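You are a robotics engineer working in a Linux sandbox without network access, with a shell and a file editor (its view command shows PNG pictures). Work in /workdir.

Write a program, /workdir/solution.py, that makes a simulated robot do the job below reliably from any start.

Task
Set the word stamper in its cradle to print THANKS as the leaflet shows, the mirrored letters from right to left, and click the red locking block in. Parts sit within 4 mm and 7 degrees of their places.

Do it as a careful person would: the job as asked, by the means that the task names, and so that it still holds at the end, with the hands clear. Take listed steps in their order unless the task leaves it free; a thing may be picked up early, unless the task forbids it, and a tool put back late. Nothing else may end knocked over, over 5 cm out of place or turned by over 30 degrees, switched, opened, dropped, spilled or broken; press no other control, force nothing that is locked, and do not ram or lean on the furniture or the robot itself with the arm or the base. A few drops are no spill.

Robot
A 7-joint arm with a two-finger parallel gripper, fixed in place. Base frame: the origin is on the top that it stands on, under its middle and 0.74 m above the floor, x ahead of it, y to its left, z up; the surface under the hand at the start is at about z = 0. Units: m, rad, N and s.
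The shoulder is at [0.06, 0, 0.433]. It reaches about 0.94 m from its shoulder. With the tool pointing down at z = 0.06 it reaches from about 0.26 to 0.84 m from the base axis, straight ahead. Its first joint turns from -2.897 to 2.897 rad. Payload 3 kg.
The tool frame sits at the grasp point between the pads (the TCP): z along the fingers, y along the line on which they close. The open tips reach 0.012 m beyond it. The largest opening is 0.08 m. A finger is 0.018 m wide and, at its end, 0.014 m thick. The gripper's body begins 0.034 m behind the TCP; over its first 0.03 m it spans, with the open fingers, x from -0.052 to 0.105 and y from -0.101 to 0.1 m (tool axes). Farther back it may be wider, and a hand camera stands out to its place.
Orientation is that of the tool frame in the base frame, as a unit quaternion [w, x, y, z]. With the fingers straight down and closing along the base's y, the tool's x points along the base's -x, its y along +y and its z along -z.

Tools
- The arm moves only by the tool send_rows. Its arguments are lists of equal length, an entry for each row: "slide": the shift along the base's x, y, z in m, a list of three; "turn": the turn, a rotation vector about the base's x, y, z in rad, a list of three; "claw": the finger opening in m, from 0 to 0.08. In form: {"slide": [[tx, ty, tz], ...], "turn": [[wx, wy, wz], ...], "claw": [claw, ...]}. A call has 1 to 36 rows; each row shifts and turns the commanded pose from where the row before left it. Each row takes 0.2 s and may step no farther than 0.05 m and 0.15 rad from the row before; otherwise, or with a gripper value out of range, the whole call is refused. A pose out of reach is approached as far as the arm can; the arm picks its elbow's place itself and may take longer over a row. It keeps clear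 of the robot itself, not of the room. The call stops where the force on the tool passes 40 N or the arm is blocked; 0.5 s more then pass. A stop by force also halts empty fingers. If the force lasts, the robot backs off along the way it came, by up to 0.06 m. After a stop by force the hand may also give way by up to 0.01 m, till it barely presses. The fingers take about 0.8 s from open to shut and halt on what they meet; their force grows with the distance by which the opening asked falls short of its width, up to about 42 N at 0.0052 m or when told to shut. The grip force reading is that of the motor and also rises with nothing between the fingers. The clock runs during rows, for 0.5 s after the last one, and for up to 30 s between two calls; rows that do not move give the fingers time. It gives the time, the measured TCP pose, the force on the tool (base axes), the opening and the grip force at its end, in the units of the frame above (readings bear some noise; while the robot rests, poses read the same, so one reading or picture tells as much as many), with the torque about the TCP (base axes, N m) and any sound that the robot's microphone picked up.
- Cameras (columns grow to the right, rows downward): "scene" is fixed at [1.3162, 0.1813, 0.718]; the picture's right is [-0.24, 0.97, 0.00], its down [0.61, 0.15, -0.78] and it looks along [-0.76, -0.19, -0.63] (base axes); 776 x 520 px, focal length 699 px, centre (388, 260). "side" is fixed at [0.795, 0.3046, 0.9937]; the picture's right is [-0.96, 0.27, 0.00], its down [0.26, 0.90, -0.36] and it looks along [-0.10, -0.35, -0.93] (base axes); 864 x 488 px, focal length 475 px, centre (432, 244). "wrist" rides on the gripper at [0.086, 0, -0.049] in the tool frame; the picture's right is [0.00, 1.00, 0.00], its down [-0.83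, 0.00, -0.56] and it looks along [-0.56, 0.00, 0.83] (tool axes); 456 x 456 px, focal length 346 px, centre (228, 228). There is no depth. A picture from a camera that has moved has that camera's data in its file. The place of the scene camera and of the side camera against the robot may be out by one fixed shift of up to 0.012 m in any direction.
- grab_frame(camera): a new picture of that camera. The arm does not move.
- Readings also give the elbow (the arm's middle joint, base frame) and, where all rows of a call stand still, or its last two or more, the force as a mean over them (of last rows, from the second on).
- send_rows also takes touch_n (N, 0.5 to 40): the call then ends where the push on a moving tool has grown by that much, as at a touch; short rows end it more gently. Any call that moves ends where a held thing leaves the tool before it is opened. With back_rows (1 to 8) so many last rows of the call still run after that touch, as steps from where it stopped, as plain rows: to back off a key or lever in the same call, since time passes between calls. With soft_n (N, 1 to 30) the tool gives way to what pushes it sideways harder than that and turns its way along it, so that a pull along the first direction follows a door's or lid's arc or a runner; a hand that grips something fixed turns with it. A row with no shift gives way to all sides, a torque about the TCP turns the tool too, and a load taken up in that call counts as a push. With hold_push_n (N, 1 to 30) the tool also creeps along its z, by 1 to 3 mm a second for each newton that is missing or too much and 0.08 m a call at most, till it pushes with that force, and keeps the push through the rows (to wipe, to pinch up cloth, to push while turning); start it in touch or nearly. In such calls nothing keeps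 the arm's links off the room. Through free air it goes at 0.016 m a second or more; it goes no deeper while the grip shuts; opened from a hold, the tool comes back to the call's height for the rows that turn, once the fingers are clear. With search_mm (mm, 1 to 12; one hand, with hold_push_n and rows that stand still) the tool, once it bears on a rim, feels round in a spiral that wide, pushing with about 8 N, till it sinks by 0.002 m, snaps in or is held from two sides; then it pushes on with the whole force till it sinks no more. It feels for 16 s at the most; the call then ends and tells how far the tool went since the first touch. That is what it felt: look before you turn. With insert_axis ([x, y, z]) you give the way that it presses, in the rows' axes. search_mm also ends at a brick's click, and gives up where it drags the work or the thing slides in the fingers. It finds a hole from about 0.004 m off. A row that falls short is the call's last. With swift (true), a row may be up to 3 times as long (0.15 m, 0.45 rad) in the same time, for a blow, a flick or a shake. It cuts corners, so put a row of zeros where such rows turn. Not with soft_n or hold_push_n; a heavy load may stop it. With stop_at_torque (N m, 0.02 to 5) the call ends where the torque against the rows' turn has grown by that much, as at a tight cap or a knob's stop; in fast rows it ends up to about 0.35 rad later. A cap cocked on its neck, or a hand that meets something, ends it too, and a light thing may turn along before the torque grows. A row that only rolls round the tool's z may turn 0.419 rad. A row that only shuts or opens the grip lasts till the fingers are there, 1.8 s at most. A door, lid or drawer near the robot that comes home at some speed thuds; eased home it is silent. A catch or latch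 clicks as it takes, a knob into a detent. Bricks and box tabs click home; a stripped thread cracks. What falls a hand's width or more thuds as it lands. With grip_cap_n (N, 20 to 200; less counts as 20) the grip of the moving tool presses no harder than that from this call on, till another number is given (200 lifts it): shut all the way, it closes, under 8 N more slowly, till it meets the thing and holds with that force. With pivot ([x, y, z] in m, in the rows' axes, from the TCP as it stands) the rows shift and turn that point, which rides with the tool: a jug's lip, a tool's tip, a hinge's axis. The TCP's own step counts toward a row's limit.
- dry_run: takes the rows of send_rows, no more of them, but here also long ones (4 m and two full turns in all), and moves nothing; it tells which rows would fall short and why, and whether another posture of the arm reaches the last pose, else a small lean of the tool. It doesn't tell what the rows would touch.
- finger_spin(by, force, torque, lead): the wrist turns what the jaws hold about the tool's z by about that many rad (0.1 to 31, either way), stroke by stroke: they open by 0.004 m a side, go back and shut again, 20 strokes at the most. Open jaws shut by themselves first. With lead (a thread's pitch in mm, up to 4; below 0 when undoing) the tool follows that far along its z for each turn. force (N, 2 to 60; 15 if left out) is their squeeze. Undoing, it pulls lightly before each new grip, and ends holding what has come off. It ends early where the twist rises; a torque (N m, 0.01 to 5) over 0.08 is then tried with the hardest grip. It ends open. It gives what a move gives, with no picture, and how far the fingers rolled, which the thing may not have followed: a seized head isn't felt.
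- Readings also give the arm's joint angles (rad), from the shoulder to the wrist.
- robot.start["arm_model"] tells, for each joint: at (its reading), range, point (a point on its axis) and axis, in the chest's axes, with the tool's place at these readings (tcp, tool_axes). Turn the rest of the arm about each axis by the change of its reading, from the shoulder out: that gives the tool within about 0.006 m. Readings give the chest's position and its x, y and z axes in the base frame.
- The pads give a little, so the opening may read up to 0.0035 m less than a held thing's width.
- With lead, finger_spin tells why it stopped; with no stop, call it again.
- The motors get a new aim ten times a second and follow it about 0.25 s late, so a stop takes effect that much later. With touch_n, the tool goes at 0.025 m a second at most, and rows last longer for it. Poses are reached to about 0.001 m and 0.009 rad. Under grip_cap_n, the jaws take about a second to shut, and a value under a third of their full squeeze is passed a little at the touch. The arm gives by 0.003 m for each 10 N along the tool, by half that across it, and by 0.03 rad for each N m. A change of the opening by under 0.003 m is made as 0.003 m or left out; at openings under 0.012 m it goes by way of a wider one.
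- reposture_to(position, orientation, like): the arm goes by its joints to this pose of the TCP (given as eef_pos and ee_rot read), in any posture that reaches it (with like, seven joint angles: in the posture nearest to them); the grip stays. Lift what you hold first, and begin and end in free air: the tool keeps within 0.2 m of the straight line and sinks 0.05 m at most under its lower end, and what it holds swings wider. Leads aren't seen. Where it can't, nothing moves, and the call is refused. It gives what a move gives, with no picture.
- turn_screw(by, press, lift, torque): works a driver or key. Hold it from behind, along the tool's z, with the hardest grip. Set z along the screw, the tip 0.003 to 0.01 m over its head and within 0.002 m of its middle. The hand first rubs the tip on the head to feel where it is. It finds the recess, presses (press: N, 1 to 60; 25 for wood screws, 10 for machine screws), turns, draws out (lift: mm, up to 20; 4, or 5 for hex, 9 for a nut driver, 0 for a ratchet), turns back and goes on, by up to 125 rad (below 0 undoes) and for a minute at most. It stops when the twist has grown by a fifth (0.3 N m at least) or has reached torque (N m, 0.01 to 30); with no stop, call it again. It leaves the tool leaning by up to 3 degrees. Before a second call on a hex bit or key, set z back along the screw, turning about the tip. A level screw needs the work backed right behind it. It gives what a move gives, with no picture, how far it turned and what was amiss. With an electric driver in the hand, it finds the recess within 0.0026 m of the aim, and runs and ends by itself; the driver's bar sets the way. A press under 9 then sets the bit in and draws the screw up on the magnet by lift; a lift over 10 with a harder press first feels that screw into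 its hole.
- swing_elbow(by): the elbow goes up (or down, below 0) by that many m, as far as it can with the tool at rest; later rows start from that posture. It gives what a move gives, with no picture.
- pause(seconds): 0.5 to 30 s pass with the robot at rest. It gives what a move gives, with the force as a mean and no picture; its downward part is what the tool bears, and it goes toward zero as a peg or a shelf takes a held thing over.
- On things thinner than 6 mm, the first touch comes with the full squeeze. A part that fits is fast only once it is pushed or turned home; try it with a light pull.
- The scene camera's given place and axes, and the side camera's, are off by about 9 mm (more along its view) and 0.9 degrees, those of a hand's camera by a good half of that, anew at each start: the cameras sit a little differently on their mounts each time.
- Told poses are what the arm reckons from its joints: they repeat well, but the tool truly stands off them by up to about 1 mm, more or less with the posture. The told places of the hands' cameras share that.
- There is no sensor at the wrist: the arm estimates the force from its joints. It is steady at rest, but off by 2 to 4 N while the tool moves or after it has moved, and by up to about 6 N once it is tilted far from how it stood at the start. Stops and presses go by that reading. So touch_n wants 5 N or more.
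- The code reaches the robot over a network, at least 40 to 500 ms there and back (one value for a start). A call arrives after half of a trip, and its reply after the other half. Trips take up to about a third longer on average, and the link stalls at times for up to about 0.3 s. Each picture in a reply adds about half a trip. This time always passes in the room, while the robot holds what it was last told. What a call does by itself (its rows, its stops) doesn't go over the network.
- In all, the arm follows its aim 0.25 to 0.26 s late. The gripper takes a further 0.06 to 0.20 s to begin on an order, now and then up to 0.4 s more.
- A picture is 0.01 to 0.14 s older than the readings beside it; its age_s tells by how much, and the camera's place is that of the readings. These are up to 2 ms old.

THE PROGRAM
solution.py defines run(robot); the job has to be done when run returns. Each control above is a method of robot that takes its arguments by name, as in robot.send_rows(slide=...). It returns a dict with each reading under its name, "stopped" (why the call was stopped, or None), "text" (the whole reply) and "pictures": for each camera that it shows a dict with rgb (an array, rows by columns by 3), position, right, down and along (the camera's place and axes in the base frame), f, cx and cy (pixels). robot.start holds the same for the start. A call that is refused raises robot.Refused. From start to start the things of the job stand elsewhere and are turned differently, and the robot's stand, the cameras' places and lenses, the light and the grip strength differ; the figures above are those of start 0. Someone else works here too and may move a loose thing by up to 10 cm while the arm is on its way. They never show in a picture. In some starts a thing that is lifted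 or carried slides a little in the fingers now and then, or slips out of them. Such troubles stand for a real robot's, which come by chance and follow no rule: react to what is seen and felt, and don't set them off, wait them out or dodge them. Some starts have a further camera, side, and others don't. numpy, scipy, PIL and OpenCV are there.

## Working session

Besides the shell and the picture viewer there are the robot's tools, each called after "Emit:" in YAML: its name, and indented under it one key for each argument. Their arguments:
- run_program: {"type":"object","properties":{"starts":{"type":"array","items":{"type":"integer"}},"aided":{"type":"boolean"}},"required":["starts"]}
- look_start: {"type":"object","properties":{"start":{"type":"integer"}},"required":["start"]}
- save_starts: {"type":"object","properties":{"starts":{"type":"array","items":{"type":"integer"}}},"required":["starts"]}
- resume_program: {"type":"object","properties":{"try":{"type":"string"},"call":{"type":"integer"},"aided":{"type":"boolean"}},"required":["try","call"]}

Start 0 reads:
time: 0.0
eef_pos: [0.3891, -0.2871, 0.2776]
ee_rot: [0.001, -0.001, 1.0, -0.001]
wrist_force: [0.0, 0.0, 0.0]
ft_torque: [0.0, 0.0, 0.0]
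opening: 0.08
grasp_force: 0.0
joint angles: [-0.717, -0.063, 0.0, 2.601, 0.0, 0.602, -0.719]
elbow: [0.1069, -0.0411, 0.7539]
chest position: [0.0, -0.0001, 0.433]
chest axes: [[1.0, 0.0, 0.0], [0.0, 1.0, 0.0], [0.0, 0.0, 1.0]]
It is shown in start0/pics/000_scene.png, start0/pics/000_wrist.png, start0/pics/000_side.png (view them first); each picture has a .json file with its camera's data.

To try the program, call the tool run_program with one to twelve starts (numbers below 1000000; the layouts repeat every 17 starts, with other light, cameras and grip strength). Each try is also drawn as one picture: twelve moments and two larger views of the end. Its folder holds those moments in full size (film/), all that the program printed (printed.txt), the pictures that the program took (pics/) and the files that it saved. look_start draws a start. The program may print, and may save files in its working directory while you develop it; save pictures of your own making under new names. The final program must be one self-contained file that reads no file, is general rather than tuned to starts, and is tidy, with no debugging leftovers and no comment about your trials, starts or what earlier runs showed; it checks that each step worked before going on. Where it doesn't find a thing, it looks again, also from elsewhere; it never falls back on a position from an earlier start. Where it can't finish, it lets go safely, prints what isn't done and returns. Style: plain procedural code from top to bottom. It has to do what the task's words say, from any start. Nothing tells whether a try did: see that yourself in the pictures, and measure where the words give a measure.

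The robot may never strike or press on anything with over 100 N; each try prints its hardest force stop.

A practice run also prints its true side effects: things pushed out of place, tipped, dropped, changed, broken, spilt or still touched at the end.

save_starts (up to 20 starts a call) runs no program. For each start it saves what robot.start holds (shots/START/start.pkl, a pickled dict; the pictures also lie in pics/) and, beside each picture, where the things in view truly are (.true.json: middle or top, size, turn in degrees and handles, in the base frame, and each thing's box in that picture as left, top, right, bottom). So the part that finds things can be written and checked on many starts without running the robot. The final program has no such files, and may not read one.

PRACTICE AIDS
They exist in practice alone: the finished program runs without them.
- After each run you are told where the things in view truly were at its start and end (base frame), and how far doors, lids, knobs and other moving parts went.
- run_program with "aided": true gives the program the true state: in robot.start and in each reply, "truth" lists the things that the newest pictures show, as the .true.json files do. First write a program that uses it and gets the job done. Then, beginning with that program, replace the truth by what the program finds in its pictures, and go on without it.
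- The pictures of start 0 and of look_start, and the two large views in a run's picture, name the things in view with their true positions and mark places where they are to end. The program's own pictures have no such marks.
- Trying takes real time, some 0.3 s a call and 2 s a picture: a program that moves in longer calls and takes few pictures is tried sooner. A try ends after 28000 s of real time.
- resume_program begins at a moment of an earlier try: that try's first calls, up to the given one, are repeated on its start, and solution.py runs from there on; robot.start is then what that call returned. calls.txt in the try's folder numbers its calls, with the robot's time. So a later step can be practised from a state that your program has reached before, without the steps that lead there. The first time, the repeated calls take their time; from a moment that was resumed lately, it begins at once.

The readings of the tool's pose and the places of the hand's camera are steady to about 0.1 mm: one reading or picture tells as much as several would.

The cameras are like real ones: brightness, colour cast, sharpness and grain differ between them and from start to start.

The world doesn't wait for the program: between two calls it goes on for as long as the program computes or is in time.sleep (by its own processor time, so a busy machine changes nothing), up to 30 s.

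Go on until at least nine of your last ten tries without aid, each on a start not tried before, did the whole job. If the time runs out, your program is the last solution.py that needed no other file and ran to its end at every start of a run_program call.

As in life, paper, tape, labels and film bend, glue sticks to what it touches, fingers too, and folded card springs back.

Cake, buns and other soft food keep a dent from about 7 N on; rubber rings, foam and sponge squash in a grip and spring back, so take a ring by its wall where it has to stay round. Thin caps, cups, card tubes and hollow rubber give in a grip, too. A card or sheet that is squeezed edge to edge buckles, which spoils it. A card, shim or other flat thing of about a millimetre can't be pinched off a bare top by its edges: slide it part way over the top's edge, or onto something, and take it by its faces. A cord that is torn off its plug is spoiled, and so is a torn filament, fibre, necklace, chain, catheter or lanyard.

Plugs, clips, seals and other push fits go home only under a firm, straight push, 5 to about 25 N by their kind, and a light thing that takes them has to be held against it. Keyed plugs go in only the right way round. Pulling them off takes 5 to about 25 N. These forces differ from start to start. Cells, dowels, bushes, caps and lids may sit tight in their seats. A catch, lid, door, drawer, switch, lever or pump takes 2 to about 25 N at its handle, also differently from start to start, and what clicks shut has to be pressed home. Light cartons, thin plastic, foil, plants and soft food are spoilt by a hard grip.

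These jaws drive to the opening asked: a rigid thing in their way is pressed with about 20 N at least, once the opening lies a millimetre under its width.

```bash
cd /workdir; ls -laR . | head -50; cat start0/pics/*.json
```

```text
.:
total 16
drwxr-xr-x  4 agent agent 4096 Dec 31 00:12 .
drwxr-xr-x 22 root  root  4096 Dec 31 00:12 ..
drwxr-xr-x  2 agent agent 4096 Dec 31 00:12 pics
drwxr-xr-x  3 agent agent 4096 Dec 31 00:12 start0

./pics:
total 8
drwxr-xr-x 2 agent agent 4096 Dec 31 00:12 .
drwxr-xr-x 4 agent agent 4096 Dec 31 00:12 ..

./start0:
total 12
drwxr-xr-x 3 agent agent 4096 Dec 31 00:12 .
drwxr-xr-x 4 agent agent 4096 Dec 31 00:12 ..
drwxr-xr-x 2 agent agent 4096 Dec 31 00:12 pics

./start0/pics:
total 1640
drwxr-xr-x 2 agent agent   4096 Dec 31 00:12 .
drwxr-xr-x 3 agent agent   4096 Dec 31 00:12 ..
-rw-r--r-- 1 agent agent    197 Jan  1  1970 000_scene.json
-rw-r--r-- 1 agent agent 694561 Jan  1  1970 000_scene.png
-rw-r--r-- 1 agent agent    197 Jan  1  1970 000_side.json
-rw-r--r-- 1 agent agent 644991 Jan  1  1970 000_side.png
-rw-r--r-- 1 agent agent    198 Jan  1  1970 000_wrist.json
-rw-r--r-- 1 agent agent 311524 Jan  1  1970 000_wrist.png
{"position": [1.3162, 0.1813, 0.718], "right": [-0.2393, 0.9709, 0.0], "down": [0.6101, 0.1504, -0.7779], "along": [-0.7553, -0.1862, -0.6284], "f": 699.3, "cx": 388.0, "cy": 260.0, "age_s": 0.046}{"position": [0.795, 0.3046, 0.9937], "right": [-0.9618, 0.2737, 0.0], "down": [0.2554, 0.8977, -0.3591], "along": [-0.0983, -0.3454, -0.9333], "f": 475.1, "cx": 432.0, "cy": 244.0, "age_s": 0.036}{"position": [0.3027, -0.2877, 0.3275], "right": [-0.0015, 1.0, -0.0015], "down": [0.8265, 0.0022, 0.5629], "along": [0.5629, -0.0004, -0.8265], "f": 345.7, "cx": 228.0, "cy": 228.0, "age_s": 0.038}
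```

View /workdir/start0/pics/000_scene.png

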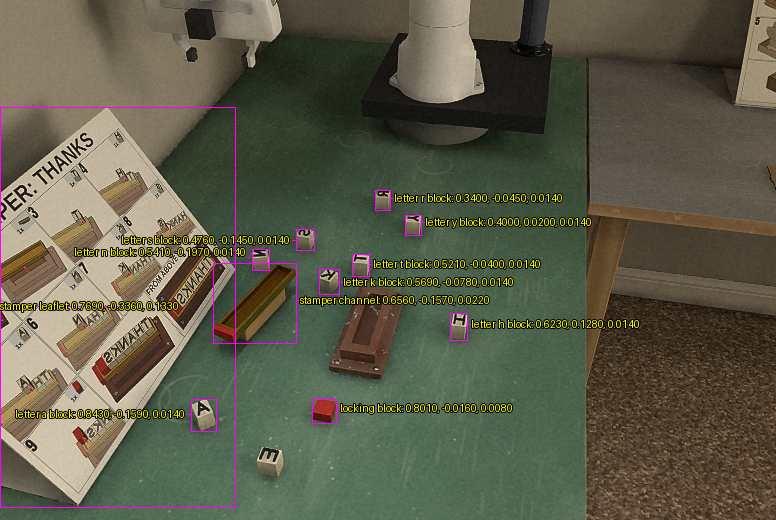

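View /workdir/start0/pics/000_wrist.png

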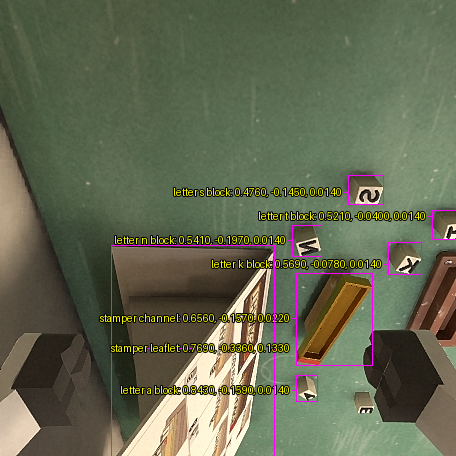

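View /workdir/start0/pics/000_side.png

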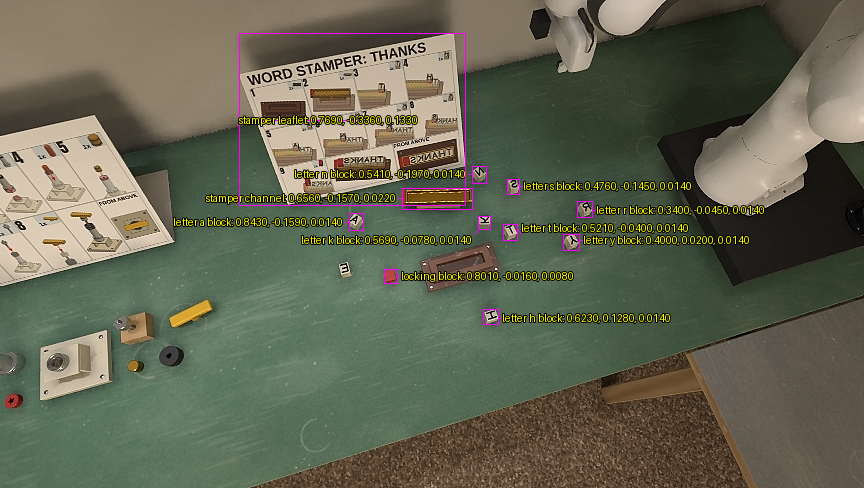

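Emit:
save_starts:
  starts: [0,1,2,3,4,5,6,7,8,9,10,11,12,13,14,15,16]

```text
shots/0: start.pkl, pics/000_scene.true.json, pics/000_wrist.true.json, pics/000_side.true.json
shots/1: start.pkl, pics/000_scene.true.json, pics/000_wrist.true.json, pics/000_side.true.json
shots/2: start.pkl, pics/000_scene.true.json, pics/000_wrist.true.json, pics/000_side.true.json
shots/3: start.pkl, pics/000_scene.true.json, pics/000_wrist.true.json, pics/000_side.true.json
shots/4: start.pkl, pics/000_scene.true.json, pics/000_wrist.true.json, pics/000_side.true.json
shots/5: start.pkl, pics/000_scene.true.json, pics/000_wrist.true.json, pics/000_side.true.json
shots/6: start.pkl, pics/000_scene.true.json, pics/000_wrist.true.json, pics/000_side.true.json
shots/7: start.pkl, pics/000_scene.true.json, pics/000_wrist.true.json, pics/000_side.true.json
shots/8: start.pkl, pics/000_scene.true.json, pics/000_wrist.true.json, pics/000_side.true.json
shots/9: start.pkl, pics/000_scene.true.json, pics/000_wrist.true.json, pics/000_side.true.json
shots/10: start.pkl, pics/000_scene.true.json, pics/000_wrist.true.json, pics/000_side.true.json
shots/11: start.pkl, pics/000_scene.true.json, pics/000_wrist.true.json, pics/000_side.true.json
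shots/12: start.pkl, pics/000_scene.true.json, pics/000_wrist.true.json, pics/000_side.true.json
shots/13: start.pkl, pics/000_scene.true.json, pics/000_wrist.true.json, pics/000_side.true.json
shots/14: start.pkl, pics/000_scene.true.json, pics/000_wrist.true.json, pics/000_side.true.json
start 15: the simulator could not run this start; take another
shots/16: start.pkl, pics/000_scene.true.json, pics/000_wrist.true.json, pics/000_side.true.json
```

```bash
cd /workdir; ls -R shots | head -40; nproc; free -g; python3 -c "import cv2,scipy,numpy,PIL;print(cv2.__version__,scipy.__version__,numpy.__version__,PIL.__version__)"; python3 --version; pip list 2>/dev/null | head -50
```

```text
shots:
0
1
10
11
12
13
14
16
2
3
4
5
6
7
8
9

shots/0:
pics
start.pkl

shots/0/pics:
000_scene.json
000_scene.png
000_scene.true.json
000_side.json
000_side.png
000_side.true.json
000_wrist.json
000_wrist.png
000_wrist.true.json

shots/1:
pics
start.pkl

shots/1/pics:
000_scene.json
000_scene.png
2
               total        used        free      shared  buff/cache   available
Mem:               3           0           3           0           0           3
Swap:              0           0           0
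4.12.0 1.16.1 2.3.5 12.3.0
Python 3.13.15
```

```bash
cd /workdir; cat shots/0/pics/000_scene.true.json; echo; cat shots/0/pics/000_side.true.json; echo; cat shots/0/pics/000_wrist.true.json; python3 -c "
import pickle
d=pickle.load(open('shots/0/start.pkl','rb'))
for k,v in d.items():
    if k!='pictures': print(k, v)
    else:
        for c,p in v.items(): print(c,{a:(b if a!='rgb' else b.shape) for a,b in p.items()})
"
```

```text
{"time_s": 0.0, "things": [{"name": "stamper channel", "centre": [0.656, -0.157, 0.022], "size": [0.154, 0.033, 0.044], "yaw": 166.0, "tilt": 0, "foot_top_z": [0.0, 0.044], "box": [213, 263, 296, 343]}, {"name": "letter t block", "centre": [0.521, -0.04, 0.014], "size": [0.02, 0.024, 0.028], "yaw": -175.0, "tilt": 0, "foot_top_z": [0.0, 0.029], "box": [352, 254, 369, 276]}, {"name": "letter h block", "centre": [0.623, 0.128, 0.014], "size": [0.02, 0.024, 0.028], "yaw": -89.0, "tilt": 0, "foot_top_z": [0.0, 0.029], "box": [450, 313, 467, 340]}, {"name": "letter a block", "centre": [0.843, -0.159, 0.014], "size": [0.02, 0.024, 0.028], "yaw": 133.0, "tilt": 0, "foot_top_z": [0.0, 0.029], "box": [191, 399, 216, 431]}, {"name": "letter n block", "centre": [0.541, -0.197, 0.014], "size": [0.02, 0.024, 0.028], "yaw": -161.0, "tilt": 0, "foot_top_z": [0.0, 0.029], "box": [252, 249, 269, 270]}, {"name": "letter k block", "centre": [0.569, -0.078, 0.014], "size": [0.02, 0.024, 0.028], "yaw": 74.0, "tilt": 0, "foot_top_z": [0.0, 0.029], "box": [319, 269, 339, 294]}, {"name": "letter s block", "centre": [0.476, -0.145, 0.014], "size": [0.02, 0.024, 0.028], "yaw": 178.0, "tilt": 0, "foot_top_z": [0.0, 0.029], "box": [296, 229, 314, 250]}, {"name": "locking block", "centre": [0.801, -0.016, 0.008], "size": [0.016, 0.024, 0.023], "yaw": -1.0, "tilt": 90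, "foot_top_z": [0.0, 0.016], "box": [312, 399, 336, 423]}, {"name": "letter r block", "centre": [0.34, -0.045, 0.014], "size": [0.02, 0.024, 0.028], "yaw": -175.0, "tilt": 0, "foot_top_z": [0.0, 0.029], "box": [375, 190, 390, 210]}, {"name": "letter y block", "centre": [0.4, 0.02, 0.014], "size": [0.02, 0.024, 0.028], "yaw": 5.0, "tilt": 0, "foot_top_z": [0.0, 0.029], "box": [405, 215, 421, 235]}, {"name": "stamper leaflet", "centre": [0.769, -0.336, 0.133], "size": [0.42, 0.193, 0.265], "yaw": 178.0, "tilt": 0, "foot_top_z": [0.0, 0.265], "box": [0, 107, 235, 507]}]}
{"time_s": 0.0, "things": [{"name": "stamper channel", "centre": [0.656, -0.157, 0.022], "size": [0.154, 0.033, 0.044], "yaw": 166.0, "tilt": 0, "foot_top_z": [0.0, 0.044], "box": [402, 188, 472, 209]}, {"name": "letter t block", "centre": [0.521, -0.04, 0.014], "size": [0.02, 0.024, 0.028], "yaw": -175.0, "tilt": 0, "foot_top_z": [0.0, 0.029], "box": [503, 224, 517, 240]}, {"name": "letter h block", "centre": [0.623, 0.128, 0.014], "size": [0.02, 0.024, 0.028], "yaw": -89.0, "tilt": 0, "foot_top_z": [0.0, 0.029], "box": [483, 309, 498, 324]}, {"name": "letter a block", "centre": [0.843, -0.159, 0.014], "size": [0.02, 0.024, 0.028], "yaw": 133.0, "tilt": 0, "foot_top_z": [0.0, 0.029], "box": [349, 213, 363, 230]}, {"name": "letter n block", "centre": [0.541, -0.197, 0.014], "size": [0.02, 0.024, 0.028], "yaw": -161.0, "tilt": 0, "foot_top_z": [0.0, 0.029], "box": [472, 166, 486, 183]}, {"name": "letter k block", "centre": [0.569, -0.078, 0.014], "size": [0.02, 0.024, 0.028], "yaw": 74.0, "tilt": 0, "foot_top_z": [0.0, 0.029], "box": [478, 216, 490, 229]}, {"name": "letter s block", "centre": [0.476, -0.145, 0.014], "size": [0.02, 0.024, 0.028], "yaw": 178.0, "tilt": 0, "foot_top_z": [0.0, 0.029], "box": [507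, 179, 519, 194]}, {"name": "locking block", "centre": [0.801, -0.016, 0.008], "size": [0.016, 0.024, 0.023], "yaw": -1.0, "tilt": 90, "foot_top_z": [0.0, 0.016], "box": [384, 269, 397, 283]}, {"name": "letter r block", "centre": [0.34, -0.045, 0.014], "size": [0.02, 0.024, 0.028], "yaw": -175.0, "tilt": 0, "foot_top_z": [0.0, 0.029], "box": [577, 201, 592, 217]}, {"name": "letter y block", "centre": [0.4, 0.02, 0.014], "size": [0.02, 0.024, 0.028], "yaw": 5.0, "tilt": 0, "foot_top_z": [0.0, 0.029], "box": [563, 234, 579, 250]}, {"name": "stamper leaflet", "centre": [0.769, -0.336, 0.133], "size": [0.42, 0.193, 0.265], "yaw": 178.0, "tilt": 0, "foot_top_z": [0.0, 0.265], "box": [239, 33, 465, 205]}]}
{"time_s": 0.0, "things": [{"name": "stamper channel", "centre": [0.656, -0.157, 0.022], "size": [0.154, 0.033, 0.044], "yaw": 166.0, "tilt": 0, "foot_top_z": [0.0, 0.044], "box": [296, 273, 372, 365]}, {"name": "letter t block", "centre": [0.521, -0.04, 0.014], "size": [0.02, 0.024, 0.028], "yaw": -175.0, "tilt": 0, "foot_top_z": [0.0, 0.029], "box": [432, 210, 456, 239]}, {"name": "letter h block", "centre": [0.623, 0.128, 0.014], "size": [0.02, 0.024, 0.028], "yaw": -89.0, "tilt": 0, "foot_top_z": [0.0, 0.029]}, {"name": "letter a block", "centre": [0.843, -0.159, 0.014], "size": [0.02, 0.024, 0.028], "yaw": 133.0, "tilt": 0, "foot_top_z": [0.0, 0.029], "box": [296, 375, 317, 401]}, {"name": "letter n block", "centre": [0.541, -0.197, 0.014], "size": [0.02, 0.024, 0.028], "yaw": -161.0, "tilt": 0, "foot_top_z": [0.0, 0.029], "box": [292, 225, 321, 256]}, {"name": "letter k block", "centre": [0.569, -0.078, 0.014], "size": [0.02, 0.024, 0.028], "yaw": 74.0, "tilt": 0, "foot_top_z": [0.0, 0.029], "box": [388, 242, 421, 274]}, {"name": "letter s block", "centre": [0.476, -0.145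, 0.014], "size": [0.02, 0.024, 0.028], "yaw": 178.0, "tilt": 0, "foot_top_z": [0.0, 0.029], "box": [348, 175, 383, 204]}, {"name": "locking block", "centre": [0.801, -0.016, 0.008], "size": [0.016, 0.024, 0.023], "yaw": -1.0, "tilt": 90, "foot_top_z": [0.0, 0.016]}, {"name": "letter r block", "centre": [0.34, -0.045, 0.014], "size": [0.02, 0.024, 0.028], "yaw": -175.0, "tilt": 0, "foot_top_z": [0.0, 0.029]}, {"name": "letter y block", "centre": [0.4, 0.02, 0.014], "size": [0.02, 0.024, 0.028], "yaw": 5.0, "tilt": 0, "foot_top_z": [0.0, 0.029]}, {"name": "stamper leaflet", "centre": [0.769, -0.336, 0.133], "size": [0.42, 0.193, 0.265], "yaw": 178.0, "tilt": 0, "foot_top_z": [0.0, 0.265], "box": [111, 245, 274, 456]}]}stopped None
text time: 0.0
eef_pos: [0.3891, -0.2871, 0.2776]
ee_rot: [0.001, -0.001, 1.0, -0.001]
wrist_force: [0.0, 0.0, 0.0]
ft_torque: [0.0, 0.0, 0.0]
opening: 0.08
grasp_force: 0.0
joint angles: [-0.717, -0.063, 0.0, 2.601, 0.0, 0.602, -0.719]
elbow: [0.1069, -0.0411, 0.7539]
chest position: [0.0, -0.0001, 0.433]
chest axes: [[1.0, 0.0, 0.0], [0.0, 1.0, 0.0], [0.0, 0.0, 1.0]]
time 0.0
eef_pos [0.3891, -0.2871, 0.2776]
ee_rot [0.001, -0.001, 1.0, -0.001]
wrist_force [0.0, 0.0, 0.0]
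ft_torque [0.0, 0.0, 0.0]
opening 0.08
grasp_force 0.0
joint angles [-0.717, -0.063, 0.0, 2.601, 0.0, 0.602, -0.719]
elbow [0.1069, -0.0411, 0.7539]
chest position [0.0, -0.0001, 0.433]
chest axes [[1.0, 0.0, 0.0], [0.0, 1.0, 0.0], [0.0, 0.0, 1.0]]
scene {'position': array([1.3162, 0.1813, 0.718 ]), 'right': array([-0.2393,  0.9709,  0.    ]), 'down': array([ 0.6101,  0.1504, -0.7779]), 'along': array([-0.7553, -0.1862, -0.6284]), 'f': 699.3, 'cx': 388.0, 'cy': 260.0, 'age_s': 0.046, 'rgb': (520, 776, 3)}
wrist {'position': array([ 0.3027, -0.2877,  0.3275]), 'right': array([-0.0015,  1.    , -0.0015]), 'down': array([0.8265, 0.0022, 0.5629]), 'along': array([ 5.629e-01, -4.000e-04, -8.265e-01]), 'f': 345.7, 'cx': 228.0, 'cy': 228.0, 'age_s': 0.038, 'rgb': (456, 456, 3)}
side {'position': array([0.795 , 0.3046, 0.9937]), 'right': array([-0.9618,  0.2737,  0.    ]), 'down': array([ 0.2554,  0.8977, -0.3591]), 'along': array([-0.0983, -0.3454, -0.9333]), 'f': 475.1, 'cx': 432.0, 'cy': 244.0, 'age_s': 0.036, 'rgb': (488, 864, 3)}
arm_model {'at': [-0.71663, -0.06353, -0.0007, 2.60106, -0.00017, 0.60249, -0.7189], 'range': [[-2.86234, 2.86234], [-1.72788, 1.72788], [-2.86234, 2.86234], [0.10472, 3.03687], [-2.86234, 2.86234], [-0.57596, 3.12414], [-3.64774, 2.07694]], 'point': [[0.06, 0.0, 0.0], [0.06, 0.0, 0.0], [0.0449, 0.0132, 0.3154], [0.1069, -0.0409, 0.3206], [0.3224, -0.229, 0.0514], [0.3224, -0.229, 0.0514], [0.3889, -0.2869, -0.0554]], 'axis': [[0.0, 0.0, 1.0], [0.6569, 0.754, 0.0], [-0.0479, 0.0417, 0.998], [0.6574, 0.7535, 0.0], [0.428, -0.3734, -0.8231], [0.6573, 0.7536, -0.0001], [0.0011, -0.0011, -1.0]], 'slides': [False, False, False, False, False, False, False], 'tcp': [0.389, -0.287, -0.1554], 'tool_axes': [[-1.0, -0.0016, -0.0011], [-0.0016, 1.0, -0.0011],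 [0.0011, -0.0011, -1.0]]}
```

View /workdir/shots/0/pics/000_scene.png

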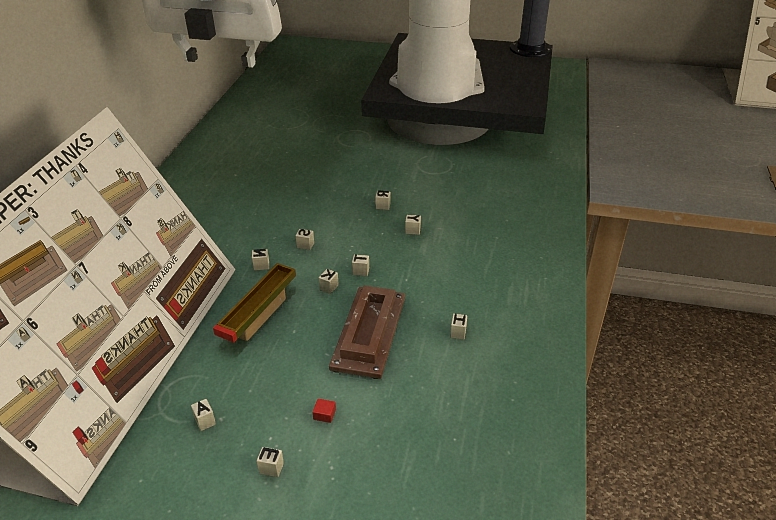

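```bash
cd /workdir; mkdir -p v; cat > mont.py <<'E'
import sys,cv2,numpy as np
def mont(files,out,cols=2,w=None,labels=None):
    ims=[cv2.imread(f) if isinstance(f,str) else f for f in files]
    if w: ims=[cv2.resize(i,(w,int(i.shape[0]*w/i.shape[1])),interpolation=cv2.INTER_AREA if w<i.shape[1] else cv2.INTER_CUBIC) for i in ims]
    H=max(i.shape[0] for i in ims);W=max(i.shape[1] for i in ims)
    rows=(len(ims)+cols-1)//cols
    M=np.zeros((rows*H,cols*W,3),np.uint8)
    for k,i in enumerate(ims):
        if i.ndim==2:i=cv2.cvtColor(i,cv2.COLOR_GRAY2BGR)
        i=i.copy()
        if labels: cv2.putText(i,str(labels[k]),(4,16),0,0.55,(0,255,255),1,cv2.LINE_AA)
        M[(k//cols)*H:(k//cols)*H+i.shape[0],(k%cols)*W:(k%cols)*W+i.shape[1]]=i
    cv2.imwrite(out,M)
if __name__=='__main__':
    mont(sys.argv[4:],sys.argv[1],int(sys.argv[2]),int(sys.argv[3]) or None,labels=[s[-30:] for s in sys.argv[4:]])
E
python3 mont.py v/a.png 2 0 shots/{1,2,3,4,5,6}/pics/000_scene.png; python3 mont.py v/b.png 2 0 shots/{7,8,9,10,11,12}/pics/000_scene.png;  python3 mont.py v/c.png 2 0 shots/{13,14,16}/pics/000_scene.png
python3 - <<'E'
import json,glob,pickle
for s in [0,1,2,3,4,5,6,7,8,9,10,11,12,13,14,16]:
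    d=pickle.load(open(f'shots/{s}/start.pkl','rb'))
    print(s,d['eef_pos'],d['ee_rot'],d['chest position'],{c:(p['rgb'].shape[:2],p['f']) for c,p in d['pictures'].items()})
    T={}
    for f in glob.glob(f'shots/{s}/pics/*.true.json'):
        for t in json.load(open(f))['things']: T[t['name']]=t
    for n,t in sorted(T.items()): print('    ',n,t['centre'],t['size'],t['yaw'],t['tilt'],t['foot_top_z'])
E
```

```text
0 [0.3891, -0.2871, 0.2776] [0.001, -0.001, 1.0, -0.001] [0.0, -0.0001, 0.433] {'scene': ((520, 776), 699.3), 'wrist': ((456, 456), 345.7), 'side': ((488, 864), 475.1)}
     letter a block [0.843, -0.159, 0.014] [0.02, 0.024, 0.028] 133.0 0 [0.0, 0.029]
     letter h block [0.623, 0.128, 0.014] [0.02, 0.024, 0.028] -89.0 0 [0.0, 0.029]
     letter k block [0.569, -0.078, 0.014] [0.02, 0.024, 0.028] 74.0 0 [0.0, 0.029]
     letter n block [0.541, -0.197, 0.014] [0.02, 0.024, 0.028] -161.0 0 [0.0, 0.029]
     letter r block [0.34, -0.045, 0.014] [0.02, 0.024, 0.028] -175.0 0 [0.0, 0.029]
     letter s block [0.476, -0.145, 0.014] [0.02, 0.024, 0.028] 178.0 0 [0.0, 0.029]
     letter t block [0.521, -0.04, 0.014] [0.02, 0.024, 0.028] -175.0 0 [0.0, 0.029]
     letter y block [0.4, 0.02, 0.014] [0.02, 0.024, 0.028] 5.0 0 [0.0, 0.029]
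     locking block [0.801, -0.016, 0.008] [0.016, 0.024, 0.023] -1.0 90 [0.0, 0.016]
     stamper channel [0.656, -0.157, 0.022] [0.154, 0.033, 0.044] 166.0 0 [0.0, 0.044]
     stamper leaflet [0.769, -0.336, 0.133] [0.42, 0.193, 0.265] 178.0 0 [0.0, 0.265]
1 [0.4756, -0.0957, 0.2811] [0.0, 0.0, 1.0, 0.0] [-0.0, 0.0, 0.4329] {'scene': ((520, 776), 712.8), 'wrist': ((456, 456), 345.7), 'side': ((488, 864), 663.2)}
     letter a block [0.685, 0.392, 0.014] [0.02, 0.024, 0.028] -174.0 0 [0.0, 0.029]
     letter h block [0.459, 0.194, 0.014] [0.02, 0.024, 0.028] -8.0 0 [0.0, 0.029]
     letter k block [0.252, 0.224, 0.014] [0.02, 0.024, 0.028] 163.0 0 [0.0, 0.029]
     letter n block [0.471, 0.137, 0.014] [0.02, 0.024, 0.028] -134.0 0 [0.0, 0.029]
     letter r block [0.272, 0.067, 0.014] [0.02, 0.024, 0.028] -130.0 0 [0.0, 0.029]
     letter s block [0.348, 0.172, 0.014] [0.02, 0.024, 0.028] 42.0 0 [0.0, 0.029]
     letter t block [0.5, 0.168, 0.014] [0.02, 0.024, 0.028] -96.0 0 [0.0, 0.029]
     letter y block [0.269, 0.156, 0.014] [0.02, 0.024, 0.028] 50.0 0 [0.0, 0.029]
     locking block [0.579, 0.31, 0.008] [0.016, 0.024, 0.023] -108.0 90 [0.0, 0.016]
     stamper channel [0.584, 0.536, 0.022] [0.154, 0.033, 0.044] -155.0 0 [0.0, 0.044]
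     stamper leaflet [0.665, 0.045, 0.133] [0.42, 0.193, 0.265] -126.0 0 [0.0, 0.265]
2 [0.4588, 0.3205, 0.3162] [0.0, 0.0, 1.0, 0.0] [0.0001, -0.0001, 0.433] {'scene': ((520, 776), 687.9), 'wrist': ((456, 456), 345.7), 'side': ((488, 864), 498.2)}
     letter a block [0.568, 0.514, 0.014] [0.02, 0.024, 0.028] -66.0 0 [0.0, 0.029]
     letter e block [0.668, 0.52, 0.014] [0.02, 0.024, 0.028] -135.0 0 [0.0, 0.029]
     letter h block [0.34, 0.423, 0.014] [0.02, 0.024, 0.028] 165.0 0 [0.0, 0.029]
     letter k block [0.307, 0.376, 0.014] [0.02, 0.024, 0.028] 169.0 0 [0.0, 0.029]
     letter n block [0.352, 0.108, 0.014] [0.02, 0.024, 0.028] -51.0 0 [0.0, 0.029]
     letter r block [0.272, 0.138, 0.014] [0.02, 0.024, 0.028] -130.0 0 [0.0, 0.029]
     letter s block [0.395, 0.26, 0.014] [0.02, 0.024, 0.028] -82.0 0 [0.0, 0.029]
     letter t block [0.34, 0.286, 0.014] [0.02, 0.024, 0.028] 103.0 0 [0.0, 0.029]
     letter y block [0.269, 0.226, 0.014] [0.02, 0.024, 0.028] 50.0 0 [0.0, 0.029]
     locking block [0.621, 0.374, 0.008] [0.016, 0.024, 0.023] -72.0 90 [0.0, 0.016]
     stamper channel [0.413, 0.595, 0.022] [0.154, 0.033, 0.044] 104.0 0 [0.0, 0.044]
     stamper cradle [0.456, 0.393, 0.015] [0.164, 0.072, 0.03] -135.0 0 [0.0, 0.03]
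     stamper leaflet [0.648, 0.172, 0.133] [0.42, 0.193, 0.265] -133.0 0 [0.0, 0.265]
3 [0.4508, -0.1792, 0.345] [0.0, 0.0, 1.0, 0.0] [0.0001, -0.0001, 0.4331] {'scene': ((520, 776), 684.0), 'wrist': ((456, 456), 345.7), 'side': ((488, 864), 670.4)}
     letter a block [0.75, 0.029, 0.014] [0.02, 0.024, 0.028] -73.0 0 [0.0, 0.029]
     letter h block [0.462, -0.012, 0.014] [0.02, 0.024, 0.028] 44.0 0 [0.0, 0.029]
     letter k block [0.542, 0.122, 0.014] [0.02, 0.024, 0.028] -170.0 0 [0.0, 0.029]
     letter n block [0.482, 0.098, 0.014] [0.02, 0.024, 0.028] 180.0 0 [0.0, 0.029]
     letter r block [0.29, 0.005, 0.014] [0.02, 0.024, 0.028] -175.0 0 [0.0, 0.029]
     letter s block [0.601, -0.03, 0.014] [0.02, 0.024, 0.028] 85.0 0 [0.0, 0.029]
     letter t block [0.363, -0.032, 0.014] [0.02, 0.024, 0.028] 15.0 0 [0.0, 0.029]
     letter y block [0.35, 0.07, 0.014] [0.02, 0.024, 0.028] 5.0 0 [0.0, 0.029]
     locking block [0.576, -0.1, 0.008] [0.016, 0.024, 0.023] 139.0 90 [0.0, 0.016]
     stamper channel [0.772, 0.176, 0.022] [0.154, 0.033, 0.044] 178.0 0 [0.0, 0.044]
     stamper cradle [0.6, 0.055, 0.015] [0.164, 0.072, 0.03] 180.0 0 [0.0, 0.03]
     stamper leaflet [0.636, -0.284, 0.133] [0.42, 0.193, 0.265] 170.0 0 [0.0, 0.265]
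4 [0.4171, -0.1652, 0.2853] [0.0, 0.001, 1.0, 0.0] [0.0001, 0.0002, 0.4332] {'scene': ((520, 776), 714.3), 'wrist': ((456, 456), 345.7), 'side': ((488, 864), 637.0)}
     letter a block [0.798, -0.1, 0.014] [0.02, 0.024, 0.028] 160.0 0 [0.0, 0.029]
     letter h block [0.498, -0.122, 0.014] [0.02, 0.024, 0.028] -71.0 0 [0.0, 0.029]
     letter k block [0.528, 0.089, 0.014] [0.02, 0.024, 0.028] -114.0 0 [0.0, 0.029]
     letter n block [0.492, -0.21, 0.014] [0.02, 0.024, 0.028] 36.0 0 [0.0, 0.029]
     letter r block [0.34, -0.095, 0.014] [0.02, 0.024, 0.028] -175.0 0 [0.0, 0.029]
     letter s block [0.601, -0.161, 0.014] [0.02, 0.024, 0.028] -1.0 0 [0.0, 0.029]
     letter t block [0.427, 0.023, 0.014] [0.02, 0.024, 0.028] 3.0 0 [0.0, 0.029]
     letter y block [0.4, -0.03, 0.014] [0.02, 0.024, 0.028] 5.0 0 [0.0, 0.029]
     locking block [0.772, -0.027, 0.008] [0.016, 0.024, 0.023] -11.0 90 [0.0, 0.016]
     stamper channel [0.707, -0.194, 0.022] [0.154, 0.033, 0.044] -169.0 0 [0.0, 0.044]
     stamper cradle [0.65, -0.045, 0.015] [0.164, 0.072, 0.03] 180.0 0 [0.0, 0.03]
     stamper leaflet [0.656, -0.37, 0.133] [0.42, 0.193, 0.265] 178.0 0 [0.0, 0.265]
5 [0.4715, 0.1141, 0.2841] [0.0, -0.001, 1.0, 0.0] [0.0001, -0.0, 0.4327] {'scene': ((520, 776), 670.7), 'wrist': ((456, 456), 345.7), 'side': ((488, 864), 670.4)}
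     letter a block [0.649, 0.449, 0.014] [0.02, 0.024, 0.028] 112.0 0 [0.0, 0.029]
     letter h block [0.508, 0.231, 0.014] [0.02, 0.024, 0.028] -82.0 0 [0.0, 0.029]
     letter k block [0.539, 0.279, 0.014] [0.02, 0.024, 0.028] 117.0 0 [0.0, 0.029]
     letter n block [0.375, 0.086, 0.014] [0.02, 0.024, 0.028] -83.0 0 [0.0, 0.029]
     letter r block [0.343, 0.138, 0.014] [0.02, 0.024, 0.028] -130.0 0 [0.0, 0.029]
     letter s block [0.615, 0.301, 0.014] [0.02, 0.024, 0.028] -15.0 0 [0.0, 0.029]
     letter t block [0.436, 0.251, 0.014] [0.02, 0.024, 0.028] -47.0 0 [0.0, 0.029]
     letter y block [0.339, 0.226, 0.014] [0.02, 0.024, 0.028] 50.0 0 [0.0, 0.029]
     locking block [0.709, 0.357, 0.008] [0.016, 0.024, 0.023] -43.0 90 [0.0, 0.016]
     stamper channel [0.597, 0.617, 0.022] [0.154, 0.033, 0.044] 20.0 0 [0.0, 0.044]
     stamper cradle [0.527, 0.393, 0.015] [0.164, 0.072, 0.03] -135.0 0 [0.0, 0.03]
     stamper leaflet [0.68, 0.085, 0.133] [0.42, 0.193, 0.265] -128.0 0 [0.0, 0.265]
6 [0.4456, 0.1305, 0.3279] [-0.001, -0.001, 1.0, -0.001] [-0.0001, 0.0001, 0.4331] {'scene': ((520, 776), 714.3), 'wrist': ((456, 456), 345.7), 'side': ((488, 864), 518.1)}
     letter a block [0.754, -0.252, 0.014] [0.02, 0.024, 0.028] -38.0 0 [0.0, 0.029]
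     letter h block [0.575, 0.011, 0.014] [0.02, 0.024, 0.028] -46.0 0 [0.0, 0.029]
     letter k block [0.44, -0.028, 0.014] [0.02, 0.024, 0.028] -138.0 0 [0.0, 0.029]
     letter n block [0.485, -0.06, 0.014] [0.02, 0.024, 0.028] -174.0 0 [0.0, 0.029]
     letter r block [0.34, -0.145, 0.014] [0.02, 0.024, 0.028] -175.0 0 [0.0, 0.029]
     letter s block [0.62, -0.203, 0.014] [0.02, 0.024, 0.028] 105.0 0 [0.0, 0.029]
     letter t block [0.513, -0.187, 0.014] [0.02, 0.024, 0.028] -80.0 0 [0.0, 0.029]
     letter y block [0.4, -0.08, 0.014] [0.02, 0.024, 0.028] 5.0 0 [0.0, 0.029]
     locking block [0.797, -0.171, 0.008] [0.016, 0.024, 0.023] 145.0 90 [0.0, 0.016]
     stamper channel [0.792, 0.025, 0.022] [0.154, 0.033, 0.044] 91.0 0 [0.0, 0.044]
     stamper cradle [0.65, -0.095, 0.015] [0.164, 0.072, 0.03] 180.0 0 [0.0, 0.03]
7 [0.3815, -0.2749, 0.2949] [-0.003, -0.002, 1.0, 0.001] [-0.0002, -0.0002, 0.4329] {'scene': ((520, 776), 696.8), 'wrist': ((456, 456), 345.7), 'side': ((488, 864), 670.4)}
     letter a block [0.53, -0.518, 0.014] [0.02, 0.024, 0.028] -123.0 0 [0.0, 0.029]
     letter h block [0.364, -0.353, 0.014] [0.02, 0.024, 0.028] -4.0 0 [0.0, 0.029]
     letter k block [0.381, -0.264, 0.014] [0.02, 0.024, 0.028] -111.0 0 [0.0, 0.029]
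     letter n block [0.174, -0.244, 0.014] [0.02, 0.024, 0.028] -41.0 0 [0.0, 0.029]
     letter r block [0.103, -0.308, 0.014] [0.02, 0.024, 0.028] 140.0 0 [0.0, 0.029]
     letter s block [0.165, -0.528, 0.014] [0.02, 0.024, 0.028] -41.0 0 [0.0, 0.029]
     letter t block [0.145, -0.574, 0.014] [0.02, 0.024, 0.028] -70.0 0 [0.0, 0.029]
     letter y block [0.191, -0.304, 0.014] [0.02, 0.024, 0.028] -40.0 0 [0.0, 0.029]
     locking block [0.436, -0.629, 0.008] [0.016, 0.024, 0.023] -159.0 90 [0.0, 0.016]
     stamper channel [0.264, -0.638, 0.022] [0.154, 0.033, 0.044] 11.0 0 [0.0, 0.044]
     stamper cradle [0.357, -0.491, 0.015] [0.164, 0.072, 0.03] 135.0 0 [0.0, 0.03]
8 [0.465, -0.1376, 0.3151] [0.0, 0.0, 1.0, 0.0] [0.0001, -0.0002, 0.4327] {'scene': ((520, 776), 628.9), 'wrist': ((456, 456), 345.7), 'side': ((488, 864), 670.4)}
     letter a block [0.755, -0.148, 0.014] [0.02, 0.024, 0.028] -150.0 0 [0.0, 0.029]
     letter h block [0.472, 0.039, 0.014] [0.02, 0.024, 0.028] 157.0 0 [0.0, 0.029]
     letter k block [0.555, 0.026, 0.014] [0.02, 0.024, 0.028] -169.0 0 [0.0, 0.029]
     letter n block [0.479, -0.176, 0.014] [0.02, 0.024, 0.028] 159.0 0 [0.0, 0.029]
     letter r block [0.29, -0.145, 0.014] [0.02, 0.024, 0.028] -175.0 0 [0.0, 0.029]
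     letter s block [0.624, -0.172, 0.014] [0.02, 0.024, 0.028] -160.0 0 [0.0, 0.029]
     letter t block [0.388, -0.219, 0.014] [0.02, 0.024, 0.028] -109.0 0 [0.0, 0.029]
     letter y block [0.35, -0.08, 0.014] [0.02, 0.024, 0.028] 5.0 0 [0.0, 0.029]
     locking block [0.705, -0.237, 0.008] [0.016, 0.024, 0.023] 124.0 90 [0.0, 0.016]
     stamper channel [0.854, -0.043, 0.022] [0.154, 0.033, 0.044] -135.0 0 [0.0, 0.044]
     stamper cradle [0.6, -0.095, 0.015] [0.164, 0.072, 0.03] -180.0 0 [0.0, 0.03]
     stamper leaflet [0.58, -0.397, 0.133] [0.42, 0.193, 0.265] 172.0 0 [0.0, 0.265]
9 [0.3979, -0.2424, 0.3141] [0.0, 0.0, 1.0, 0.0] [-0.0001, -0.0, 0.4331] {'scene': ((520, 776), 643.3), 'wrist': ((456, 456), 345.7), 'side': ((488, 864), 589.8)}
     letter a block [0.821, 0.011, 0.014] [0.02, 0.024, 0.028] 46.0 0 [0.0, 0.029]
     letter h block [0.6, 0.158, 0.014] [0.02, 0.024, 0.028] 85.0 0 [0.0, 0.029]
     letter k block [0.502, 0.155, 0.014] [0.02, 0.024, 0.028] 135.0 0 [0.0, 0.029]
     letter n block [0.402, -0.115, 0.014] [0.02, 0.024, 0.028] -124.0 0 [0.0, 0.029]
     letter r block [0.39, 0.005, 0.014] [0.02, 0.024, 0.028] -175.0 0 [0.0, 0.029]
     letter s block [0.555, -0.005, 0.014] [0.02, 0.024, 0.028] -49.0 0 [0.0, 0.029]
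     letter t block [0.461, -0.071, 0.014] [0.02, 0.024, 0.028] 124.0 0 [0.0, 0.029]
     letter y block [0.45, 0.07, 0.014] [0.02, 0.024, 0.028] 5.0 0 [0.0, 0.029]
     locking block [0.876, 0.015, 0.008] [0.016, 0.024, 0.023] -124.0 90 [0.0, 0.016]
     stamper channel [0.798, 0.182, 0.022] [0.154, 0.033, 0.044] -176.0 0 [0.0, 0.044]
     stamper leaflet [0.727, -0.226, 0.133] [0.42, 0.193, 0.265] 178.0 0 [0.0, 0.265]
10 [0.4314, 0.1535, 0.3375] [0.001, 0.0, 1.0, 0.0] [-0.0001, -0.0002, 0.4329] {'scene': ((520, 776), 714.3), 'wrist': ((456, 456), 345.7), 'side': ((488, 864), 530.4)}
     letter a block [0.687, 0.296, 0.014] [0.02, 0.024, 0.028] 54.0 0 [0.0, 0.029]
     letter h block [0.395, 0.207, 0.014] [0.02, 0.024, 0.028] -99.0 0 [0.0, 0.029]
     letter k block [0.304, 0.373, 0.014] [0.02, 0.024, 0.028] 115.0 0 [0.0, 0.029]
     letter n block [0.422, 0.038, 0.014] [0.02, 0.024, 0.028] 72.0 0 [0.0, 0.029]
     letter r block [0.343, 0.067, 0.014] [0.02, 0.024, 0.028] -130.0 0 [0.0, 0.029]
     letter s block [0.583, 0.267, 0.014] [0.02, 0.024, 0.028] 76.0 0 [0.0, 0.029]
     letter t block [0.463, 0.121, 0.014] [0.02, 0.024, 0.028] -75.0 0 [0.0, 0.029]
     letter y block [0.339, 0.156, 0.014] [0.02, 0.024, 0.028] 50.0 0 [0.0, 0.029]
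     locking block [0.724, 0.325, 0.008] [0.016, 0.024, 0.023] 120.0 90 [0.0, 0.016]
     stamper channel [0.658, 0.591, 0.022] [0.154, 0.033, 0.044] -32.0 0 [0.0, 0.044]
     stamper cradle [0.527, 0.322, 0.015] [0.164, 0.072, 0.03] -135.0 0 [0.0, 0.03]
     stamper leaflet [0.755, 0.121, 0.133] [0.42, 0.193, 0.265] -138.0 0 [0.0, 0.265]
11 [0.434, -0.2168, 0.2972] [0.0, 0.0, 1.0, 0.0] [-0.0002, -0.0, 0.433] {'scene': ((520, 776), 714.3), 'wrist': ((456, 456), 345.7), 'side': ((488, 864), 670.4)}
     letter a block [0.664, -0.118, 0.014] [0.02, 0.024, 0.028] 159.0 0 [0.0, 0.029]
     letter h block [0.405, -0.077, 0.014] [0.02, 0.024, 0.028] 27.0 0 [0.0, 0.029]
     letter k block [0.409, -0.012, 0.014] [0.02, 0.024, 0.028] 101.0 0 [0.0, 0.029]
     letter n block [0.293, -0.131, 0.014] [0.02, 0.024, 0.028] 43.0 0 [0.0, 0.029]
     letter r block [0.24, -0.145, 0.014] [0.02, 0.024, 0.028] -175.0 0 [0.0, 0.029]
     letter s block [0.485, -0.212, 0.014] [0.02, 0.024, 0.028] -141.0 0 [0.0, 0.029]
     letter t block [0.382, -0.228, 0.014] [0.02, 0.024, 0.028] 18.0 0 [0.0, 0.029]
     letter y block [0.3, -0.08, 0.014] [0.02, 0.024, 0.028] 5.0 0 [0.0, 0.029]
     locking block [0.545, -0.185, 0.008] [0.016, 0.024, 0.023] -26.0 90 [0.0, 0.016]
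     stamper channel [0.685, 0.058, 0.022] [0.154, 0.033, 0.044] -147.0 0 [0.0, 0.044]
     stamper cradle [0.55, -0.095, 0.015] [0.164, 0.072, 0.03] 180.0 0 [0.0, 0.03]
     stamper leaflet [0.61, -0.383, 0.133] [0.42, 0.193, 0.265] 174.0 0 [0.0, 0.265]
12 [0.4688, -0.0702, 0.3277] [0.0, 0.0, 1.0, 0.0] [-0.0001, 0.0001, 0.4329] {'scene': ((520, 776), 683.9), 'wrist': ((456, 456), 345.7), 'side': ((488, 864), 670.4)}
     letter a block [0.832, -0.114, 0.014] [0.02, 0.024, 0.028] -73.0 0 [0.0, 0.029]
     letter h block [0.519, -0.035, 0.014] [0.02, 0.024, 0.028] 148.0 0 [0.0, 0.029]
     letter k block [0.522, 0.059, 0.014] [0.02, 0.024, 0.028] -136.0 0 [0.0, 0.029]
     letter n block [0.417, -0.12, 0.014] [0.02, 0.024, 0.028] -71.0 0 [0.0, 0.029]
     letter r block [0.34, -0.095, 0.014] [0.02, 0.024, 0.028] -175.0 0 [0.0, 0.029]
     letter s block [0.603, -0.158, 0.014] [0.02, 0.024, 0.028] 29.0 0 [0.0, 0.029]
     letter t block [0.539, -0.14, 0.014] [0.02, 0.024, 0.028] -27.0 0 [0.0, 0.029]
     letter y block [0.4, -0.03, 0.014] [0.02, 0.024, 0.028] 5.0 0 [0.0, 0.029]
     locking block [0.707, -0.126, 0.008] [0.016, 0.024, 0.023] 129.0 90 [0.0, 0.016]
     stamper channel [0.822, 0.08, 0.022] [0.154, 0.033, 0.044] -164.0 0 [0.0, 0.044]
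     stamper cradle [0.65, -0.045, 0.015] [0.164, 0.072, 0.03] 180.0 0 [0.0, 0.03]
     stamper leaflet [0.623, -0.364, 0.133] [0.42, 0.193, 0.265] -169.0 0 [0.0, 0.265]
13 [0.5392, 0.0192, 0.2883] [0.0, 0.0, 1.0, 0.0] [-0.0, -0.0001, 0.4331] {'scene': ((520, 776), 714.3), 'wrist': ((456, 456), 345.7), 'side': ((488, 864), 670.4)}
     letter a block [0.788, -0.109, 0.014] [0.02, 0.024, 0.028] -69.0 0 [0.0, 0.029]
     letter h block [0.692, 0.079, 0.014] [0.02, 0.024, 0.028] 106.0 0 [0.0, 0.029]
     letter k block [0.443, -0.007, 0.014] [0.02, 0.024, 0.028] 107.0 0 [0.0, 0.029]
     letter n block [0.536, -0.209, 0.014] [0.02, 0.024, 0.028] -38.0 0 [0.0, 0.029]
     letter r block [0.34, -0.095, 0.014] [0.02, 0.024, 0.028] -175.0 0 [0.0, 0.029]
     letter s block [0.635, 0.028, 0.014] [0.02, 0.024, 0.028] -11.0 0 [0.0, 0.029]
     letter t block [0.583, -0.187, 0.014] [0.02, 0.024, 0.028] -99.0 0 [0.0, 0.029]
     letter y block [0.4, -0.03, 0.014] [0.02, 0.024, 0.028] 5.0 0 [0.0, 0.029]
     locking block [0.666, -0.194, 0.008] [0.016, 0.024, 0.023] -50.0 90 [0.0, 0.016]
     stamper channel [0.876, 0.131, 0.022] [0.154, 0.033, 0.044] -39.0 0 [0.0, 0.044]
     stamper cradle [0.65, -0.045, 0.015] [0.164, 0.072, 0.03] 180.0 0 [0.0, 0.03]
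14 [0.2907, -0.4042, 0.3348] [0.0, 0.0, 1.0, 0.0] [0.0003, 0.0, 0.4328] {'scene': ((520, 776), 695.0), 'wrist': ((456, 456), 345.7), 'side': ((488, 864), 644.5)}
     letter a block [0.42, -0.531, 0.014] [0.02, 0.024, 0.028] 0.0 0 [0.0, 0.029]
     letter h block [0.614, -0.385, 0.014] [0.02, 0.024, 0.028] -137.0 0 [0.0, 0.029]
     letter k block [0.499, -0.29, 0.014] [0.02, 0.024, 0.028] -101.0 0 [0.0, 0.029]
     letter n block [0.286, -0.373, 0.014] [0.02, 0.024, 0.028] -147.0 0 [0.0, 0.029]
     letter r block [0.244, -0.237, 0.014] [0.02, 0.024, 0.028] 140.0 0 [0.0, 0.029]
     letter s block [0.378, -0.335, 0.014] [0.02, 0.024, 0.028] 8.0 0 [0.0, 0.029]
     letter t block [0.374, -0.436, 0.014] [0.02, 0.024, 0.028] -6.0 0 [0.0, 0.029]
     letter y block [0.332, -0.233, 0.014] [0.02, 0.024, 0.028] -40.0 0 [0.0, 0.029]
     locking block [0.499, -0.566, 0.008] [0.016, 0.024, 0.023] -9.0 90 [0.0, 0.016]
     stamper channel [0.691, -0.431, 0.022] [0.154, 0.033, 0.044] 64.0 0 [0.0, 0.044]
     stamper cradle [0.499, -0.421, 0.015] [0.164, 0.072, 0.03] 135.0 0 [0.0, 0.03]
     stamper leaflet [0.231, -0.574, 0.133] [0.42, 0.193, 0.265] 145.0 0 [0.0, 0.265]
16 [-0.0114, 0.3753, 0.2603] [0.0, 0.0, 1.0, 0.0] [0.0, -0.0001, 0.4331] {'scene': ((520, 776), 664.4), 'wrist': ((456, 456), 345.7), 'side': ((488, 864), 669.5)}
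     letter a block [0.285, 0.683, 0.014] [0.02, 0.024, 0.028] 14.0 0 [0.0, 0.029]
     letter h block [0.159, 0.381, 0.014] [0.02, 0.024, 0.028] -175.0 0 [0.0, 0.029]
     letter k block [0.057, 0.399, 0.014] [0.02, 0.024, 0.028] -65.0 0 [0.0, 0.029]
     letter n block [0.321, 0.263, 0.014] [0.02, 0.024, 0.028] 20.0 0 [0.0, 0.029]
     letter r block [0.245, 0.24, 0.014] [0.02, 0.024, 0.028] -85.0 0 [0.0, 0.029]
     letter s block [0.361, 0.53, 0.014] [0.02, 0.024, 0.028] 125.0 0 [0.0, 0.029]
     letter t block [0.329, 0.388, 0.014] [0.02, 0.024, 0.028] 7.0 0 [0.0, 0.029]
     letter y block [0.18, 0.3, 0.014] [0.02, 0.024, 0.028] 95.0 0 [0.0, 0.029]
     locking block [0.305, 0.57, 0.008] [0.016, 0.024, 0.023] 85.0 90 [0.0, 0.016]
     stamper channel [0.108, 0.74, 0.022] [0.154, 0.033, 0.044] -140.0 0 [0.0, 0.044]
     stamper cradle [0.195, 0.55, 0.015] [0.164, 0.072, 0.03] -90.0 0 [0.0, 0.03]
```

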